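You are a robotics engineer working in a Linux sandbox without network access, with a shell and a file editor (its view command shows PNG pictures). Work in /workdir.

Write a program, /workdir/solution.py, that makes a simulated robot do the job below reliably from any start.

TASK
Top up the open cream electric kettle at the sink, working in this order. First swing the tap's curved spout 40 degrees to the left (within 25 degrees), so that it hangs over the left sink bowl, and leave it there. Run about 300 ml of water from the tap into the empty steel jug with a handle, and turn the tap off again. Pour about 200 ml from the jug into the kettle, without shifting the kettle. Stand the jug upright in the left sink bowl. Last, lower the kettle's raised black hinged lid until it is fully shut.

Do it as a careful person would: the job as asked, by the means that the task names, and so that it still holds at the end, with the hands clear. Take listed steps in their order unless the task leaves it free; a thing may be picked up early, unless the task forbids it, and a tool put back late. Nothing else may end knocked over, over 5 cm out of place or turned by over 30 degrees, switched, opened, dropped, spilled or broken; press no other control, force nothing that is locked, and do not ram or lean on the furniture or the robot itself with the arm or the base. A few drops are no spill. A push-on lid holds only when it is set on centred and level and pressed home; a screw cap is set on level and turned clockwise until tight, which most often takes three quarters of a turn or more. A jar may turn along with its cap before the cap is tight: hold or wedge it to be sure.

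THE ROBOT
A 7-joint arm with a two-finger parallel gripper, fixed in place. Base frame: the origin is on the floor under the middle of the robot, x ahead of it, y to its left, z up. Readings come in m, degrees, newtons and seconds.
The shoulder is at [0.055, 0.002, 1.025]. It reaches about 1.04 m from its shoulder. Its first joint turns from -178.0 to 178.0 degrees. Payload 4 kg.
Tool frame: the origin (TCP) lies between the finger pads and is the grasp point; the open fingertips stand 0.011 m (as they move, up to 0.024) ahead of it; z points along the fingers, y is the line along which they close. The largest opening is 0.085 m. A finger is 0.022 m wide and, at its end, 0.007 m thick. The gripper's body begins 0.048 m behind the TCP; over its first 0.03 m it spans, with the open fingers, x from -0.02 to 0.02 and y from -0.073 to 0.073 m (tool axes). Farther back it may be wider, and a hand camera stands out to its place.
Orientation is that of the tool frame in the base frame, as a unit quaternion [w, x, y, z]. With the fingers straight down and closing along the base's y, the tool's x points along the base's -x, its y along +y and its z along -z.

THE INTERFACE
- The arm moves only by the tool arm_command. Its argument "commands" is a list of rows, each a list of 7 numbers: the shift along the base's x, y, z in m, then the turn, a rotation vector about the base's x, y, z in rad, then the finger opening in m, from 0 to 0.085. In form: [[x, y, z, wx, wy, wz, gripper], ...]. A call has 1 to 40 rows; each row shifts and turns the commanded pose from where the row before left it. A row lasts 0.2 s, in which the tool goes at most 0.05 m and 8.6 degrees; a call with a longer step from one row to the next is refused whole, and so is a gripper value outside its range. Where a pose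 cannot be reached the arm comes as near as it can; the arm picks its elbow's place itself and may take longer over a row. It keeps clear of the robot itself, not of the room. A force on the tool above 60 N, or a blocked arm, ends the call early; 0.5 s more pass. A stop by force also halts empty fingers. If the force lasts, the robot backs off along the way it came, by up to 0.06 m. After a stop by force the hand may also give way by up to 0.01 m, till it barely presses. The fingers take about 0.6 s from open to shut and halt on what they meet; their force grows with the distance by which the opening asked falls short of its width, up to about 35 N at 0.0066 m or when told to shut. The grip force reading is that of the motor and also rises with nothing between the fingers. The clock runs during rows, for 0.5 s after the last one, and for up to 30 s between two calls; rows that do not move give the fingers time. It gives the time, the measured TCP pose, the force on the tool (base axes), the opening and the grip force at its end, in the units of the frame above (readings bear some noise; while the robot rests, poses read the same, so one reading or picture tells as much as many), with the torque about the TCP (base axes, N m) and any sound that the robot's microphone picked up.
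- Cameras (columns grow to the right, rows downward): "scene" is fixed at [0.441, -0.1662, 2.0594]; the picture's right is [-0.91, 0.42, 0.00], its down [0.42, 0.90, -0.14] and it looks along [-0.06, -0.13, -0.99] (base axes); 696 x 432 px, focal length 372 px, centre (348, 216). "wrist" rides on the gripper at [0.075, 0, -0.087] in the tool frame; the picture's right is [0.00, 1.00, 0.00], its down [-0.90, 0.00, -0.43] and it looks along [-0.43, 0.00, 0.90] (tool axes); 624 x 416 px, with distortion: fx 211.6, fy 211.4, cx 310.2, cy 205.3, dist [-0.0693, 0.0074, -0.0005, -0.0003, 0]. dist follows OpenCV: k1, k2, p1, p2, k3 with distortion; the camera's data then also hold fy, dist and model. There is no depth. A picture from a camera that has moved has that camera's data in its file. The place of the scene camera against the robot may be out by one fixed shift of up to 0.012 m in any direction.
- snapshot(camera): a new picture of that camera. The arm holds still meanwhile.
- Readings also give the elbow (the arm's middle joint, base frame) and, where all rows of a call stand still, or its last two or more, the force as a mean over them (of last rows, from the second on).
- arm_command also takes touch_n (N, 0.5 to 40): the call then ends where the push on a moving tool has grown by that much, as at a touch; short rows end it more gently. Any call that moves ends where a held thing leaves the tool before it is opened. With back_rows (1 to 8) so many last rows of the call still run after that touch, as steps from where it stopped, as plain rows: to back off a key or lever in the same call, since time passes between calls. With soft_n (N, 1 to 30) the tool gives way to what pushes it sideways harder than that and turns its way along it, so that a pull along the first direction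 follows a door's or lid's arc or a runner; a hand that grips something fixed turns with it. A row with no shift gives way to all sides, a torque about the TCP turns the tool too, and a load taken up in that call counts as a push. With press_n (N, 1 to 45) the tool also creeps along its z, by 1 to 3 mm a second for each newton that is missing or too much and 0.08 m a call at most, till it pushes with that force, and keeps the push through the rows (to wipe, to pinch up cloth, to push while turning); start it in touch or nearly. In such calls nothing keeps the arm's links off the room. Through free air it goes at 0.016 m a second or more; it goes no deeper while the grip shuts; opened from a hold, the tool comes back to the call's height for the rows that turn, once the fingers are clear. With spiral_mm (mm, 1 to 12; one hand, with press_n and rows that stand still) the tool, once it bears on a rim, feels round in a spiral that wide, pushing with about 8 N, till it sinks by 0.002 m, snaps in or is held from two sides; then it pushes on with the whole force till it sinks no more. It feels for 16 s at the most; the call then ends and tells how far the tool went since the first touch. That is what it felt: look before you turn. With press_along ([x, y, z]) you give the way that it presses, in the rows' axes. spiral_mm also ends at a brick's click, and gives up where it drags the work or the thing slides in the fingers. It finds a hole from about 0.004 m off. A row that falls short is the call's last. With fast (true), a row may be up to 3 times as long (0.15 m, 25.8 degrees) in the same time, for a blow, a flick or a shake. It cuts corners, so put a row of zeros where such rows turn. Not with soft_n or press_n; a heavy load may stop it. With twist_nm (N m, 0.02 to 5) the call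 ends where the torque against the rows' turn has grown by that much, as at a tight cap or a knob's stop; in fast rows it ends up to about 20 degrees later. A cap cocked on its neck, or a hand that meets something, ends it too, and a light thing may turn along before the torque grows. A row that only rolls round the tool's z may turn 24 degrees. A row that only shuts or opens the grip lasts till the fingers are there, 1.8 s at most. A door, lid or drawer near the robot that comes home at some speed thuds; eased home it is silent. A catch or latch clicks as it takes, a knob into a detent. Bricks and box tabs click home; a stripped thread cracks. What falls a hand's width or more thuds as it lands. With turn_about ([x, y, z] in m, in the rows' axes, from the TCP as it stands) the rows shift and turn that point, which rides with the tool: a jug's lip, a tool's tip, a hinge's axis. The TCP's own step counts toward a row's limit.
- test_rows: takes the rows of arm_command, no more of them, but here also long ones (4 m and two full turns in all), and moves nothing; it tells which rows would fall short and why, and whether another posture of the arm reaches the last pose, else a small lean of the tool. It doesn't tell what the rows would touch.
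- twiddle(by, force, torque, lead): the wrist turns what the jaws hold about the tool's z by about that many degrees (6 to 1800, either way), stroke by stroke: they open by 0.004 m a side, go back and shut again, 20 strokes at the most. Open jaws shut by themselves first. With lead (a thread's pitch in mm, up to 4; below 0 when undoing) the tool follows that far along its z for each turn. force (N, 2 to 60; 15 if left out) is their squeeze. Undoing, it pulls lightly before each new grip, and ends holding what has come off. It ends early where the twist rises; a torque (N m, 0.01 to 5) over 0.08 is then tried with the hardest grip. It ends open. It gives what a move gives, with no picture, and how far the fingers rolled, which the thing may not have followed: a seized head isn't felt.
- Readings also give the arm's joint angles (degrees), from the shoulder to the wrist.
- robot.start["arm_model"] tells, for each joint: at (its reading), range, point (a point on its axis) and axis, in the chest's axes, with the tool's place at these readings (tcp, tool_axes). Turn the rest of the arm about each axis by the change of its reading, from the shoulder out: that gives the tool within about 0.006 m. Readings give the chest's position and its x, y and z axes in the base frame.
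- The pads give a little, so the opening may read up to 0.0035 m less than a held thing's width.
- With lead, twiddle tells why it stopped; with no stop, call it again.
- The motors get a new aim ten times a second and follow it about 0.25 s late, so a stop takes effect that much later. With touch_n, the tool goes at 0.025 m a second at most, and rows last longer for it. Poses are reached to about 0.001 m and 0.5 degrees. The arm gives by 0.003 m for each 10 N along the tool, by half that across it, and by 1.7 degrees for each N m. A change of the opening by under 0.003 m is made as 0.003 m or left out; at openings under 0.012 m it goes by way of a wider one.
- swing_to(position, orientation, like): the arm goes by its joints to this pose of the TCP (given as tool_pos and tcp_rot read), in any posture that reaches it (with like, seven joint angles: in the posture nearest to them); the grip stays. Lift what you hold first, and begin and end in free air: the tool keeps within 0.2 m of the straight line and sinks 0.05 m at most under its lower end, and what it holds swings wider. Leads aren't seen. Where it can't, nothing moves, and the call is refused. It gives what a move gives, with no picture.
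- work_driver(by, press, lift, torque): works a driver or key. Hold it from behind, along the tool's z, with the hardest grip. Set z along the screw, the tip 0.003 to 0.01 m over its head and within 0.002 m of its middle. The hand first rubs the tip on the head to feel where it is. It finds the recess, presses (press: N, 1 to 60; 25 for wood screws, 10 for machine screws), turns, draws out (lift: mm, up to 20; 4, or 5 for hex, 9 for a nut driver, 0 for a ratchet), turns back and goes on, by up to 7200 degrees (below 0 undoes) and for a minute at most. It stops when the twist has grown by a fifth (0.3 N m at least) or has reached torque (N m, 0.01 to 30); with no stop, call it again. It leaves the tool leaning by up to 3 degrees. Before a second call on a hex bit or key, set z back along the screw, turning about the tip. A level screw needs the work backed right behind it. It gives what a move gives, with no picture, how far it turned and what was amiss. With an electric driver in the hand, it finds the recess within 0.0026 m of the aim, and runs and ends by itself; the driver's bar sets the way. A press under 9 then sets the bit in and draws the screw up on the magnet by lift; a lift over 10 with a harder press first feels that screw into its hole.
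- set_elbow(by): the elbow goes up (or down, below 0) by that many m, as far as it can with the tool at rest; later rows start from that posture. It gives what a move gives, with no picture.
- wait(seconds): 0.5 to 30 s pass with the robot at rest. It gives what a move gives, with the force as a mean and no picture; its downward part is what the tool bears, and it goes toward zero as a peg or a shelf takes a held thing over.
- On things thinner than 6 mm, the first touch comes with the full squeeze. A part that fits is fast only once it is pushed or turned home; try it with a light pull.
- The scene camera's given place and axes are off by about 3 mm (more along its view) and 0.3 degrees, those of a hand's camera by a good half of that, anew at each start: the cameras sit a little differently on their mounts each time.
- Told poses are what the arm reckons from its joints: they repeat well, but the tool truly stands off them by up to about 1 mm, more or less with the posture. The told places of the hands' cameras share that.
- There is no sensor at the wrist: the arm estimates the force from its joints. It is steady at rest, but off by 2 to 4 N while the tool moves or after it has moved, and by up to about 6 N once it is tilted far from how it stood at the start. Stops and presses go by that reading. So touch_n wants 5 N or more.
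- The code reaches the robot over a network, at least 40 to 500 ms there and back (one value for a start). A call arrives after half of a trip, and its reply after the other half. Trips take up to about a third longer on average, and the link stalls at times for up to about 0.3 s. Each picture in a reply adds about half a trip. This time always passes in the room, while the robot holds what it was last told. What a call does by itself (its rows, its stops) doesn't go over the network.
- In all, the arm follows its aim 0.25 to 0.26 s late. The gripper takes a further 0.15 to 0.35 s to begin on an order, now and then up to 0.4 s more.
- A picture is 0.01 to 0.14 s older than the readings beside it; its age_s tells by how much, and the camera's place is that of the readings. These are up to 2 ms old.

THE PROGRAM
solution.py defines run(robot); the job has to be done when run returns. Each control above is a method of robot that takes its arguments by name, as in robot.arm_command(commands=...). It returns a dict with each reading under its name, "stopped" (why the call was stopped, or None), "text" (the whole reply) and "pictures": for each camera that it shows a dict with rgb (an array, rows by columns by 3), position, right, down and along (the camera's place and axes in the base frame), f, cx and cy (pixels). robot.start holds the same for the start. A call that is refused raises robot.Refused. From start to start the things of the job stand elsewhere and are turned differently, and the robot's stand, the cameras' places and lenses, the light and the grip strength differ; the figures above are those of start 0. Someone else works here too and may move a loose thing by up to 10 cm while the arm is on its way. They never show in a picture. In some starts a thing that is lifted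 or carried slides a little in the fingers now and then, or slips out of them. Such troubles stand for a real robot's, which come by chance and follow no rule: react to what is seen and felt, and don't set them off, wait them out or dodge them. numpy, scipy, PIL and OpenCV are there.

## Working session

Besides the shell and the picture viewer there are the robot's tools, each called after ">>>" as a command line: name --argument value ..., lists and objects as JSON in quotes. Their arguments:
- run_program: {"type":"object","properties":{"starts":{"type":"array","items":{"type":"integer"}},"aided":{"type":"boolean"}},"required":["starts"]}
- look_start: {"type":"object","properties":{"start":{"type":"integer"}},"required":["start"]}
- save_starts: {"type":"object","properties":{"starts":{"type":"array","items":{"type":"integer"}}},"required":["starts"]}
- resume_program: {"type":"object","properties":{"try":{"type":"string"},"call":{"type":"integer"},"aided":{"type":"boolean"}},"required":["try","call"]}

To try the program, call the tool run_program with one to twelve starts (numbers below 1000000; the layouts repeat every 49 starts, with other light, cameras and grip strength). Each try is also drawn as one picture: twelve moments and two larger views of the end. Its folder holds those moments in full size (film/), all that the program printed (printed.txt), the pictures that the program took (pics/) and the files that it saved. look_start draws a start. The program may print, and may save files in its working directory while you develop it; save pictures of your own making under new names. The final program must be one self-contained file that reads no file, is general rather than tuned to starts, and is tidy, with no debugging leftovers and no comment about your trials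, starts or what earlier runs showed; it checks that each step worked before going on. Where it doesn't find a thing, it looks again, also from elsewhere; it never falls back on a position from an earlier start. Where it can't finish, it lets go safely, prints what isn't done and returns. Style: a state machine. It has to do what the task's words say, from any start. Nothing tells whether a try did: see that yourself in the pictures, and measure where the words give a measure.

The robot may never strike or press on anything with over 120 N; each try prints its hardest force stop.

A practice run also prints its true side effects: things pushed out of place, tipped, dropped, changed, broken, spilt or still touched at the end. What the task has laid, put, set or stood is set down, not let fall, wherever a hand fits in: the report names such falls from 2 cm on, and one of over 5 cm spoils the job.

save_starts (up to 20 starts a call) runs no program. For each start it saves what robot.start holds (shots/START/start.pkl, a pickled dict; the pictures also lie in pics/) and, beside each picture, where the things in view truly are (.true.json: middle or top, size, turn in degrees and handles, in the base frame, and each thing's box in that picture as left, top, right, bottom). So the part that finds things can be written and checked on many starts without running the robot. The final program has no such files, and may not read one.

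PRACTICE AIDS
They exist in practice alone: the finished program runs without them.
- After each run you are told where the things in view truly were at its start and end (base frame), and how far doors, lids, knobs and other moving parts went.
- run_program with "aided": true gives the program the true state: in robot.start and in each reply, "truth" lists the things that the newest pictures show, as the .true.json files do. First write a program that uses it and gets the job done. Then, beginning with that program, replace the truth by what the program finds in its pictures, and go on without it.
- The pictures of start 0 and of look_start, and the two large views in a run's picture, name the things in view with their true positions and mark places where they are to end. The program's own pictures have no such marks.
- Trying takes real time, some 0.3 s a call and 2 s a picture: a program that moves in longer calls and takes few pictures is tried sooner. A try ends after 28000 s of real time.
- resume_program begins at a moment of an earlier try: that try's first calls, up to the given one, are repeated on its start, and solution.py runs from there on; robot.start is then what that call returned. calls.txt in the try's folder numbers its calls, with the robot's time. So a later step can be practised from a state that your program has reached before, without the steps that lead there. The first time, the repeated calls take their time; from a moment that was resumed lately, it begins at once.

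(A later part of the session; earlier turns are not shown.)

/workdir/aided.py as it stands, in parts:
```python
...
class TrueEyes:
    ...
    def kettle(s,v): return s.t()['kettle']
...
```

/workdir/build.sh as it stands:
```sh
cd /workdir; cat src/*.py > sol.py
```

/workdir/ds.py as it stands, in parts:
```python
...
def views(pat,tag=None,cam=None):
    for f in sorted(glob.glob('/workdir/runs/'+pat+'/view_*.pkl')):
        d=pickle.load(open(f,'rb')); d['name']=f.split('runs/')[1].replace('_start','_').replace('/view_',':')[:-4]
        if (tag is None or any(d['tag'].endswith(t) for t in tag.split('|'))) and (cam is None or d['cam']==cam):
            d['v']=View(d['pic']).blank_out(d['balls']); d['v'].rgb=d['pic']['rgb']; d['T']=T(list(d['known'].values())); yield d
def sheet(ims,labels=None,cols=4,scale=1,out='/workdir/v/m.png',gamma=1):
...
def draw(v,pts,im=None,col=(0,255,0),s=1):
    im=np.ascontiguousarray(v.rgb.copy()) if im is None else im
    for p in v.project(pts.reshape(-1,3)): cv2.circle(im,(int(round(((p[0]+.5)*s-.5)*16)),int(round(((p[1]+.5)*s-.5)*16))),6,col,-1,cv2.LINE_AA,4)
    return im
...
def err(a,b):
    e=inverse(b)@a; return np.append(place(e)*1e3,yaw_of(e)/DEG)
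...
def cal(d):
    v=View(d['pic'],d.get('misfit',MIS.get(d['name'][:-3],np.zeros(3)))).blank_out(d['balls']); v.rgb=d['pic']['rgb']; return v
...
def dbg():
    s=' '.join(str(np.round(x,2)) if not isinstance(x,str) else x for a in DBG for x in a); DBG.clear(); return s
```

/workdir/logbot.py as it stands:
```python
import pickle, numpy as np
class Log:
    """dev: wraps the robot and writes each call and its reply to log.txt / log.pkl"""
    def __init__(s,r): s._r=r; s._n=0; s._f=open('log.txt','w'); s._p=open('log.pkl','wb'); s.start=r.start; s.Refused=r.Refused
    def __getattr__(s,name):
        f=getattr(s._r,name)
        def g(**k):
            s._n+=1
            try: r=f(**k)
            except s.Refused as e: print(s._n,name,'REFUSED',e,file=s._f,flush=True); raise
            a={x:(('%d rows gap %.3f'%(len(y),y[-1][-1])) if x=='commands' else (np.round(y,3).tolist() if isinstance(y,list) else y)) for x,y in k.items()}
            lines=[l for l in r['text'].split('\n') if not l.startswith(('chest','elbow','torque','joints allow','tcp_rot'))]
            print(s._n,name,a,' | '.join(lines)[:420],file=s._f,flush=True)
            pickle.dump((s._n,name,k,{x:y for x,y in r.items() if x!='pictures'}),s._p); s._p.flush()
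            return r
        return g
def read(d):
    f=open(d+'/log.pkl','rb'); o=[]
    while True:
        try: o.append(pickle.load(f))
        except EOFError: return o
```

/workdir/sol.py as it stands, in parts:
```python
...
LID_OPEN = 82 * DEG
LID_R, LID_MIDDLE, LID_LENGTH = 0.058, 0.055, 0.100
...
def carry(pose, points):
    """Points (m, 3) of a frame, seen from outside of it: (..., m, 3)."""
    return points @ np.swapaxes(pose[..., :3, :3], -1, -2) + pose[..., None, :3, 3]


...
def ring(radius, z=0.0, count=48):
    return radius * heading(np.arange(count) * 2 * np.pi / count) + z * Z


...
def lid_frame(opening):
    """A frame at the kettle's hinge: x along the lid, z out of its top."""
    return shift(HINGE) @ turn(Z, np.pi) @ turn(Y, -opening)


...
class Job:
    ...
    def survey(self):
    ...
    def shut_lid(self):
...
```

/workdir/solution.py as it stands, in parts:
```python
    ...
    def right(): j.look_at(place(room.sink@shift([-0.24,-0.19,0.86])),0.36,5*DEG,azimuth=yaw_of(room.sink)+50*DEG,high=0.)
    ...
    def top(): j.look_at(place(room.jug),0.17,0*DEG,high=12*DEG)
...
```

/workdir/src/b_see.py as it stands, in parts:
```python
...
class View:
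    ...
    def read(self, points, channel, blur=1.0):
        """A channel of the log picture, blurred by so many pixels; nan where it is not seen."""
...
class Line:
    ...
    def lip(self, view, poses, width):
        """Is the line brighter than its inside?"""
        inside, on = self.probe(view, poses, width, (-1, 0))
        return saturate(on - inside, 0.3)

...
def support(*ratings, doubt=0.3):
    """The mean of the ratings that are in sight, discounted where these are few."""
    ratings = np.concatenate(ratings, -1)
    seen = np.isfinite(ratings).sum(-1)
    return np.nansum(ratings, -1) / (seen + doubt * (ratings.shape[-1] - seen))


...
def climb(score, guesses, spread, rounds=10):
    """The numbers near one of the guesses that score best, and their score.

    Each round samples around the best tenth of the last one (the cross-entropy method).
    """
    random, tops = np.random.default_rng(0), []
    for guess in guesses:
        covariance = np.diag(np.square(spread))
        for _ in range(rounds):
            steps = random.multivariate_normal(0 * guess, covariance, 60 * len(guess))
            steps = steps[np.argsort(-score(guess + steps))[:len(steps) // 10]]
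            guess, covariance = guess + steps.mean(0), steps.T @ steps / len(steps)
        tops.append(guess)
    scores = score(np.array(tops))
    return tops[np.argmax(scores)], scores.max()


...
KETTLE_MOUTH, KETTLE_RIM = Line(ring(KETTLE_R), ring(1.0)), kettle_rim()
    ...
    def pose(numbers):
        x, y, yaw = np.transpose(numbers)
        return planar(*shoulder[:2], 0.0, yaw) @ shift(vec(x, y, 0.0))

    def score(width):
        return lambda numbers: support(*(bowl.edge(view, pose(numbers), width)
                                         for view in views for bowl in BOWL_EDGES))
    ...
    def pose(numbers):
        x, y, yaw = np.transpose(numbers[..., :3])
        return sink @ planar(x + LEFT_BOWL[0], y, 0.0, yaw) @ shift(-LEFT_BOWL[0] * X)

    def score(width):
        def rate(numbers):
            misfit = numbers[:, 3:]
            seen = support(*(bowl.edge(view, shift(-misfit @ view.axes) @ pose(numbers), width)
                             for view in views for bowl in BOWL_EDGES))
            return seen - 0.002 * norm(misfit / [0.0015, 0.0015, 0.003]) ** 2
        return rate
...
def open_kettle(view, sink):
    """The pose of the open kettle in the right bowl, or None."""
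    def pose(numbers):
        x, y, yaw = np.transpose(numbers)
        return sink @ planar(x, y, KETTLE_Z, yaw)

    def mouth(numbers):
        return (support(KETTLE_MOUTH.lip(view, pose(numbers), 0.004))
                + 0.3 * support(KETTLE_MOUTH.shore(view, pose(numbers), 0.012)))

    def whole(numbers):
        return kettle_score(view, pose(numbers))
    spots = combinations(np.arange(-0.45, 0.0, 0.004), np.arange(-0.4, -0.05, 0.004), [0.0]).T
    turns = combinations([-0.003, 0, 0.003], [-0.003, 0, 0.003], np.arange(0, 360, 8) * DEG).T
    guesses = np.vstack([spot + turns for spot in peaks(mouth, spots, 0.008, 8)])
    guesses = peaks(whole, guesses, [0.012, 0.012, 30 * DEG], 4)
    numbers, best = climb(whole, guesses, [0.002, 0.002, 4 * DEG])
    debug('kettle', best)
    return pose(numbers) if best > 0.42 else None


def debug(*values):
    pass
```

View /workdir/v/m.png

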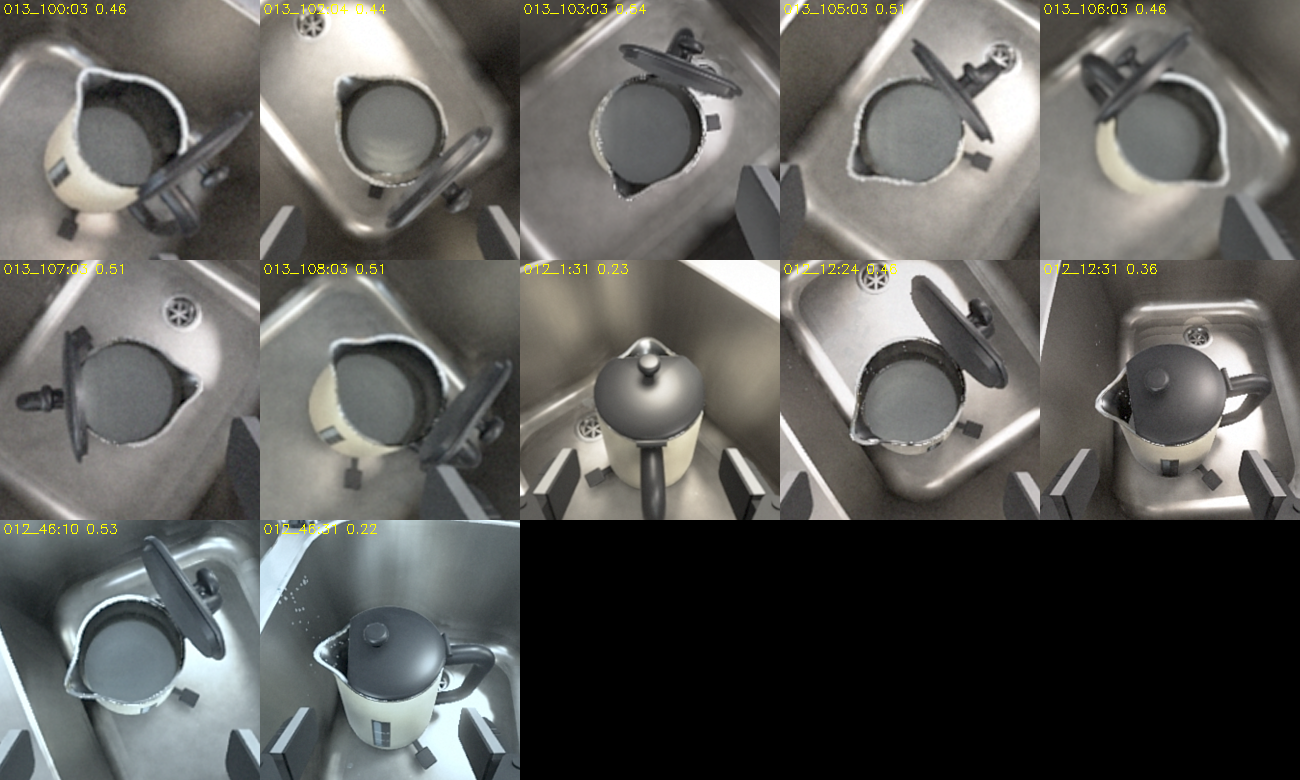

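```bash
cd /workdir; export OMP_NUM_THREADS=1 OPENBLAS_NUM_THREADS=1; python3 - <<'E'
s=open('src/b_see.py').read()
s=s.replace("""    scores = score(np.array(tops))
    return tops[np.argmax(scores)], scores.max()
""","""    scores = [score(top[None])[0] for top in tops]
    return tops[np.argmax(scores)], max(scores)
""")
s=s.replace("""    debug('kettle', best)
    return pose(numbers) if best > 0.42 else None
""","""    best += support(KETTLE_RIM.lip(view, pose(numbers[None]), 0.003))[0]
    debug('kettle', best)
    return pose(numbers) if best > 0.8 else None
""")
open('src/b_see.py','w').write(s)
E
sh build.sh; cat > t1.py <<'E'
from ds import *
for d in list(views('013*','left.look_at|right.look_at|kettle.look_at'))+list(views('012*','find_kettle.look_at|shut_lid.look_at|survey.look_at|shut_lid'))+list(views('014*','right.look_at')):
    v=cal(d); k=open_kettle(v,d['T']['sink'])
    print(d['name'],d['tag'][-22:],dbg(),None if k is None else err(k,d['T']['kettle']).round(1), d['known']['kettle lid'].get('now'))
E
python3 t1.py
```

```text
013_100:02 left.look_at kettle 1.07 [-1.9  2.3  0.  -0.3] 81.8
013_100:03 right.look_at kettle 1.16 [-0.6 -1.   0.   0. ] 81.8
013_100:04 kettle.look_at kettle 1.41 [-1.  -0.9  0.  -0.9] 81.8
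013_101:02 left.look_at kettle 0.82 [ -0.9   3.7   0.  -36.9] 81.8
013_101:03 right.look_at kettle 1.18 [-0.1 -0.6  0.  -0.9] 81.8
013_101:04 kettle.look_at kettle 1.31 [ 0.9 -1.7  0.   0.5] 81.8
013_102:02 left.look_at kettle 1.43 [-3.2 -0.5  0.  -0.7] 81.8
013_102:03 right.look_at kettle 1.16 [-4.   0.1  0.  -1.1] 81.8
013_102:04 kettle.look_at kettle 1.15 [-3.9 -0.3  0.  -1. ] 81.8
013_103:02 left.look_at kettle 1.3 [ 0.1  3.3  0.  -2.9] 81.8
013_103:03 right.look_at kettle 1.2 [-3.2  1.5  0.  -2.4] 81.8
013_103:04 kettle.look_at kettle 1.43 [-1.   2.   0.  -1.1] 81.8
013_104:02 left.look_at kettle 1.74 [ 0.6 -4.7  0.  -2.5] 81.8
013_104:03 right.look_at kettle 1.09 [-0.9  0.3  0.   0.5] 81.8
013_104:04 kettle.look_at kettle 1.47 [ 0.3  1.5  0.  -0.1] 81.8
013_105:02 left.look_at kettle 1.62 [-1.3  1.8  0.   1.6] 81.8
013_105:03 right.look_at kettle 1.26 [-2.7 -1.4  0.  -0.7] 81.8
013_105:04 kettle.look_at kettle 1.53 [-2.2  1.1  0.   1.2] 81.8
013_106:02 left.look_at kettle 0.62 None 81.8
013_106:03 right.look_at kettle 1.03 [-0.  -0.   0.   0.5] 81.8
013_106:04 kettle.look_at kettle 1.33 [-0.5 -0.9  0.   1.4] 81.8
013_107:02 left.look_at kettle 0.57 None 81.8
013_107:03 right.look_at kettle 1.07 [-0.7 -1.2  0.   1.2] 81.8
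013_107:04 kettle.look_at kettle 1.49 [-0.9 -0.1  0.   0.3] 81.8
013_108:02 left.look_at kettle 1.29 [ -0.9  -2.1   0.  174.5] 81.8
013_108:03 right.look_at kettle 1.1 [-0.9 -2.4  0.  -1.7] 81.8
013_108:04 kettle.look_at kettle 1.49 [-0.7 -1.5  0.  -0.3] 81.8
013_109:02 left.look_at kettle 1.03 [0.1 2.  0.  3.3] 81.8
013_109:03 right.look_at kettle 1.09 [-2.7  1.4  0.   1.1] 81.8
013_109:04 kettle.look_at kettle 1.52 [0.  1.5 0.  0. ] 81.8
013_83:02 left.look_at kettle 0.91 [  1.1   0.1   0.  -12.5] 81.8
013_83:03 right.look_at kettle 1.34 [-2.5 -1.   0.  -1.3] 81.8
013_83:04 kettle.look_at kettle 1.57 [-0.4 -0.5  0.   1. ] 81.8
013_85:02 left.look_at kettle 0.73 None 81.8
013_85:03 right.look_at kettle 1.02 [ 1.7  1.4  0.  -1.2] 81.8
013_85:04 kettle.look_at kettle 1.56 [ 1.3  0.8  0.  -0.1] 81.8
012_1:01 survey.look_at kettle 0.55 None 81.8
012_1:02 survey.look_at kettle 1.32 [-2.2 -0.8  0.  -0.1] 81.8
012_1:10 ug.find_kettle.look_at kettle 1.49 [-0.9 -0.9  0.   0.1] 81.8
012_1:24 id.find_kettle.look_at kettle 1.48 [-1.2 -0.3  0.   0.4] 81.8
012_1:25 shut_lid kettle 1.5 [-1.  -0.6  0.   0.6] 81.8
012_1:26 shut_lid kettle 1.69 [-0.6 -0.8  0.  -1.1] 81.8
012_1:27 shut_lid kettle 1.64 [-0.6 -0.5  0.   0.3] 75.8
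012_1:28 shut_lid kettle 0.37 None -0.0
012_1:29 shut_lid kettle 0.46 None -0.0
012_1:30 shut_lid kettle 0.88 [-1.9 -5.6  0.  -4.4] -0.0
012_1:31 shut_lid.look_at kettle 0.48 None -0.0
012_12:01 survey.look_at kettle 1.65 [-1.2 -0.1  0.   0.4] 81.8
012_12:02 survey.look_at kettle 1.44 [ 0.2  0.4  0.  -0.4] 81.8
012_12:10 ug.find_kettle.look_at kettle 1.21 [-0.4 -0.2  0.  -0.8] 81.8
012_12:24 id.find_kettle.look_at kettle 1.1 [-0.1 -0.3  0.  -1.5] 81.8
012_12:25 shut_lid kettle 0.92 [ 6.4  3.3  0.  -6.9] 81.8
012_12:26 shut_lid kettle 0.66 None 81.8
012_12:27 shut_lid kettle 0.82 [  3.7   4.1   0.  -29.7] -0.0
012_12:28 shut_lid kettle 0.26 None -0.0
012_12:29 shut_lid kettle 0.3 None -0.0
012_12:30 shut_lid kettle 0.6 None -0.0
012_12:31 shut_lid.look_at kettle 0.67 None -0.0
012_46:01 survey.look_at kettle 1.36 [-1.7  1.5  0.  -0.4] 81.8
012_46:02 survey.look_at kettle 1.25 [-1.1  1.3  0.  -1.5] 81.8
012_46:10 ug.find_kettle.look_at kettle 1.21 [-1.2  1.5  0.  -0.9] 81.8
012_46:24 id.find_kettle.look_at kettle 1.13 [-1.4  1.8  0.  -1.1] 81.8
012_46:25 shut_lid kettle 0.57 None 81.8
012_46:26 shut_lid kettle 0.57 None 81.8
012_46:27 shut_lid kettle 0.96 [ 6.1 -1.9  0.  31. ] 78.4
012_46:28 shut_lid kettle 0.78 None -0.0
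012_46:29 shut_lid kettle 0.35 None -0.0
012_46:30 shut_lid kettle 0.53 None -0.0
012_46:31 shut_lid.look_at kettle 0.42 None -0.0
014_104:02 right.look_at kettle 1.14 [-1.1  0.2  0.  -0.3] 81.8
```

```bash
cd /workdir; export OMP_NUM_THREADS=1 OPENBLAS_NUM_THREADS=1; sed -i 's/return pose(numbers) if best > 0.8 else None/return pose(numbers) if best > 0.85 else None/' src/b_see.py; sh build.sh; cat > t1.py <<'E'
from ds import *
ims=[];lab=[]
for d in views('012*'):
    n=int(d['name'][-2:])
    if n in (13,15,19):
        v=cal(d); k=d['T']['kettle']
        im=draw(v,carry(k,KETTLE_RIM.points)); im=draw(v,carry(k@lid_frame(LID_OPEN),ring(LID_R)+LID_MIDDLE*X),im,(255,0,0))
        ims.append(im); lab.append(d['name'])
sheet(ims,lab,cols=3,gamma=0.7,scale=0.8)
E
python3 t1.py
```

```text
(no output)
```

View /workdir/v/m.png

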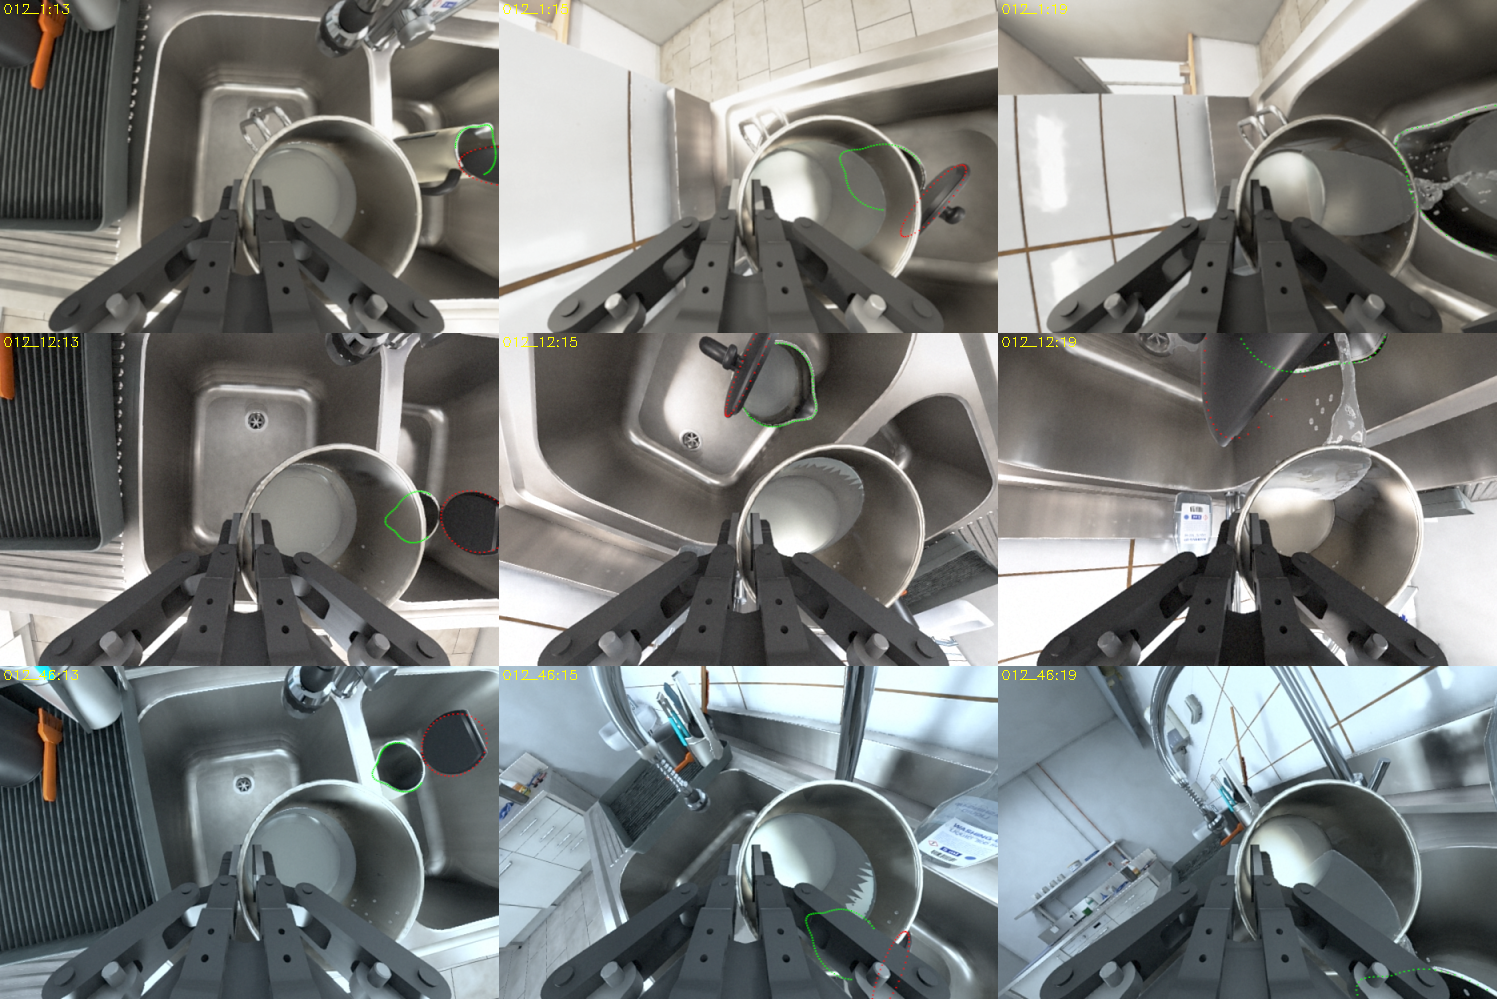

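```bash
cd /workdir; export OMP_NUM_THREADS=1 OPENBLAS_NUM_THREADS=1; python3 - <<'E'
import logbot
L=logbot.read('runs/012_start12')
for n,name,k,r in L:
    if 'click' in r['text']: print(n,name,list(r.keys())); print(r['text']); 
print(set(str(r['stopped']) for n,name,k,r in L if 'stopped' in r))
E
cat runs/012_start12/log.txt | cut -c1-110 | sed -n 1,140p | awk '{print}' | tail -75
```

```text
121 arm_command ['stopped', 'text', 'time', 'tool_pos', 'tcp_rot', 'force', 'torque', 'finger_gap', 'gripper_force', 'joint angles', 'elbow', "joints allow a turn about the tool's z of", 'chest position', 'chest axes', 'heard', 'truth']
time: 290.6
tool_pos: [0.1459, -0.5577, 0.9341]
tcp_rot: [-0.025, -0.658, 0.753, -0.006]
force: [1.3, -0.6, -0.1]
torque: [0.0, -0.1, 0.23]
finger_gap: 0.0
gripper_force: 36.2
joint angles: [-79.0, 38.1, 2.2, 73.0, 0.8, 66.9, -17.3]
elbow: [0.104, -0.2561, 1.356]
joints allow a turn about the tool's z of: [190.0, -220.0]
chest position: [-0.0001, -0.0, 1.0249]
chest axes: [[1.0, 0.0, 0.0], [0.0, 1.0, 0.0], [0.0, 0.0, 1.0]]
heard: click
{'None', "stopped in row 9: the force on the tool changed by as much as was asked; the commanded pose now lies on the row's line, as far along as the tool got", "stopped in row 4: the force on the tool changed by as much as was asked; the commanded pose now lies on the row's line, as far along as the tool got"}
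60 swing_to {'position': [0.357, -0.291, 1.084], 'orientation': [0.116, 0.883, -0.341, 0.3], 'like': [-50.912,
61 arm_command {'commands': '10 rows gap 0.085'} time: 152.1 | tool_pos: [0.4526, -0.3497, 0.8167] | force: [0
62 snapshot {'camera': 'wrist'} taken
63 arm_command {'commands': '9 rows gap 0.085'} time: 154.9 | tool_pos: [0.4479, -0.3099, 1.0818] | force: [-0
64 swing_to {'position': [0.142, -0.416, 1.025], 'orientation': [0.152, 0.747, -0.621, 0.183], 'like': [-79.05
65 snapshot {'camera': 'wrist'} taken
66 arm_command {'commands': '3 rows gap 0.040'} time: 166.6 | tool_pos: [0.1419, -0.4155, 1.0246] | force: [0.
67 arm_command {'commands': '5 rows gap 0.040'} time: 168.6 | tool_pos: [0.1702, -0.4844, 1.0737] | force: [1.
68 swing_to {'position': [0.405, -0.279, 1.071], 'orientation': [0.063, 0.919, -0.355, 0.162], 'like': [-39.88
69 arm_command {'commands': '12 rows gap 0.040'} time: 174.0 | tool_pos: [0.5431, -0.3605, 0.7992] | force: [0
70 snapshot {'camera': 'wrist'} taken
71 arm_command {'commands': '17 rows gap 0.040', 'touch_n': 8} time: 178.1 | tool_pos: [0.5431, -0.3614, 0.728
72 arm_command {'commands': '3 rows gap 0.000'} time: 179.9 | tool_pos: [0.5428, -0.3618, 0.7295] | force: [-0
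73 arm_command {'commands': '6 rows gap 0.000'} time: 181.7 | tool_pos: [0.5431, -0.36, 0.7688] | force: [-0.1
74 snapshot {'camera': 'wrist'} taken
75 arm_command {'commands': '21 rows gap 0.000'} time: 186.7 | tool_pos: [0.4347, -0.2438, 1.0651] | force: [0
76 snapshot {'camera': 'wrist'} taken
77 snapshot {'camera': 'scene'} taken
78 arm_command {'commands': '40 rows gap 0.000'} time: 197.8 | tool_pos: [0.2158, -0.5537, 1.0747] | force: [1
79 arm_command {'commands': '1 rows gap 0.000'} time: 198.6 | tool_pos: [0.2156, -0.5552, 1.0755] | force: [0.
80 snapshot {'camera': 'wrist'} taken
81 arm_command {'commands': '8 rows gap 0.000'} time: 200.9 | tool_pos: [0.2122, -0.555, 1.0277] | force: [-0.
82 wait {'seconds': 1.5} time: 203.0 | tool_pos: [0.2127, -0.5543, 1.0276] | force: [0.5, -1.8, -4.4] | mean f
83 snapshot {'camera': 'wrist'} taken
84 arm_command {'commands': '15 rows gap 0.000'} time: 206.7 | tool_pos: [0.2073, -0.5533, 1.015] | force: [0.
85 snapshot {'camera': 'wrist'} taken
86 arm_command {'commands': '15 rows gap 0.000'} time: 210.7 | tool_pos: [0.1999, -0.5512, 1.0056] | force: [1
87 snapshot {'camera': 'wrist'} taken
88 arm_command {'commands': '15 rows gap 0.000'} time: 214.4 | tool_pos: [0.1924, -0.5499, 0.999] | force: [2.
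89 snapshot {'camera': 'wrist'} taken
90 wait {'seconds': 2.0} time: 217.1 | tool_pos: [0.1925, -0.5499, 0.9992] | force: [2.5, -1.3, -2.8] | mean f
91 snapshot {'camera': 'wrist'} taken
92 arm_command {'commands': '13 rows gap 0.000'} time: 220.4 | tool_pos: [0.2124, -0.553, 1.0275] | force: [0.
93 wait {'seconds': 2.0} time: 223.0 | tool_pos: [0.2126, -0.5533, 1.0278] | force: [1.5, -1.4, -3.5] | mean f
94 snapshot {'camera': 'wrist'} taken
95 arm_command {'commands': '25 rows gap 0.000'} time: 228.7 | tool_pos: [0.255, -0.4381, 1.0646] | force: [1.
96 arm_command {'commands': '35 rows gap 0.000'} time: 237.6 | tool_pos: [0.4688, -0.2461, 0.7684] | force: [1
97 snapshot {'camera': 'wrist'} taken
98 arm_command {'commands': '5 rows gap 0.000'} time: 239.9 | tool_pos: [0.4696, -0.2463, 0.7434] | force: [0.
99 arm_command {'commands': '13 rows gap 0.000', 'touch_n': 6} time: 242.4 | tool_pos: [0.4692, -0.2458, 0.729
100 arm_command {'commands': '3 rows gap 0.040'} time: 244.2 | tool_pos: [0.4689, -0.2457, 0.7292] | force: [0
101 arm_command {'commands': '7 rows gap 0.040'} time: 246.2 | tool_pos: [0.4688, -0.2459, 0.7994] | force: [0
102 arm_command {'commands': '3 rows gap 0.085'} time: 248.1 | tool_pos: [0.4688, -0.2459, 0.7992] | force: [0
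103 arm_command {'commands': '9 rows gap 0.085'} time: 250.9 | tool_pos: [0.429, -0.2612, 1.0669] | force: [1.
104 swing_to {'position': [0.361, -0.499, 1.195], 'orientation': [0.388, 0.843, -0.225, 0.296], 'like': [-49.3
105 swing_to {'position': [0.392, -0.487, 1.271], 'orientation': [0.412, 0.794, -0.07, 0.441], 'like': [-59.38
106 swing_to {'position': [0.332, -0.289, 1.058], 'orientation': [0.021, 0.945, -0.061, 0.321], 'like': [-67.1
107 arm_command {'commands': '9 rows gap 0.085'} time: 263.8 | tool_pos: [0.3813, -0.2862, 0.8178] | force: [1
108 snapshot {'camera': 'wrist'} taken
109 arm_command {'commands': '11 rows gap 0.085'} time: 267.3 | tool_pos: [0.3905, -0.314, 1.1099] | force: [1
110 swing_to {'position': [0.387, -0.46, 1.282], 'orientation': [0.259, 0.8, -0.144, 0.522], 'like': [-56.138,
111 swing_to {'position': [0.189, -0.575, 1.281], 'orientation': [0.432, 0.673, -0.441, 0.406], 'like': [-67.2
112 swing_to {'position': [0.151, -0.422, 1.09], 'orientation': [0.152, 0.747, -0.621, 0.183], 'like': [-78.37
113 arm_command {'commands': '4 rows gap 0.085'} time: 278.8 | tool_pos: [0.1424, -0.4152, 1.0238] | force: [-
114 snapshot {'camera': 'wrist'} taken
115 arm_command {'commands': '3 rows gap 0.000'} time: 281.5 | tool_pos: [0.1422, -0.4152, 1.0245] | force: [-
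116 swing_to {'position': [0.113, -0.601, 0.985], 'orientation': [-0.026, -0.657, 0.754, -0.005], 'like': [-84
117 snapshot {'camera': 'wrist'} taken
118 arm_command {'commands': '8 rows gap 0.000'} time: 287.3 | tool_pos: [0.1126, -0.6003, 0.915] | force: [0.
119 arm_command {'commands': '5 rows gap 0.000'} time: 288.9 | tool_pos: [0.1288, -0.5806, 0.9293] | force: [0
120 snapshot {'camera': 'wrist'} taken
121 arm_command {'commands': '5 rows gap 0.000'} time: 290.6 | tool_pos: [0.1459, -0.5577, 0.9341] | force: [1
122 snapshot {'camera': 'wrist'} taken
123 arm_command {'commands': '5 rows gap 0.000'} time: 292.4 | tool_pos: [0.163, -0.535, 0.9269] | force: [0.5
124 snapshot {'camera': 'wrist'} taken
125 arm_command {'commands': '5 rows gap 0.000'} time: 294.1 | tool_pos: [0.1782, -0.5165, 0.9105] | force: [1
126 snapshot {'camera': 'wrist'} taken
127 arm_command {'commands': '5 rows gap 0.000'} time: 295.8 | tool_pos: [0.188, -0.5037, 0.8855] | force: [-0
128 snapshot {'camera': 'wrist'} taken
129 arm_command {'commands': '17 rows gap 0.000', 'touch_n': 7} time: 298.4 | tool_pos: [0.188, -0.5041, 0.874
130 arm_command {'commands': '9 rows gap 0.000'} time: 300.8 | tool_pos: [0.1879, -0.5036, 0.9741] | force: [1
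131 arm_command {'commands': '3 rows gap 0.085'} time: 303.4 | tool_pos: [0.1879, -0.5036, 0.9741] | force: [1
132 swing_to {'position': [-0.037, -0.595, 0.963], 'orientation': [0.321, 0.705, -0.622, 0.115], 'like': [-92.
133 swing_to {'position': [0.097, -0.423, 0.922], 'orientation': [0.158, 0.841, -0.387, 0.344], 'like': [-112.
134 snapshot {'camera': 'wrist'} taken
```

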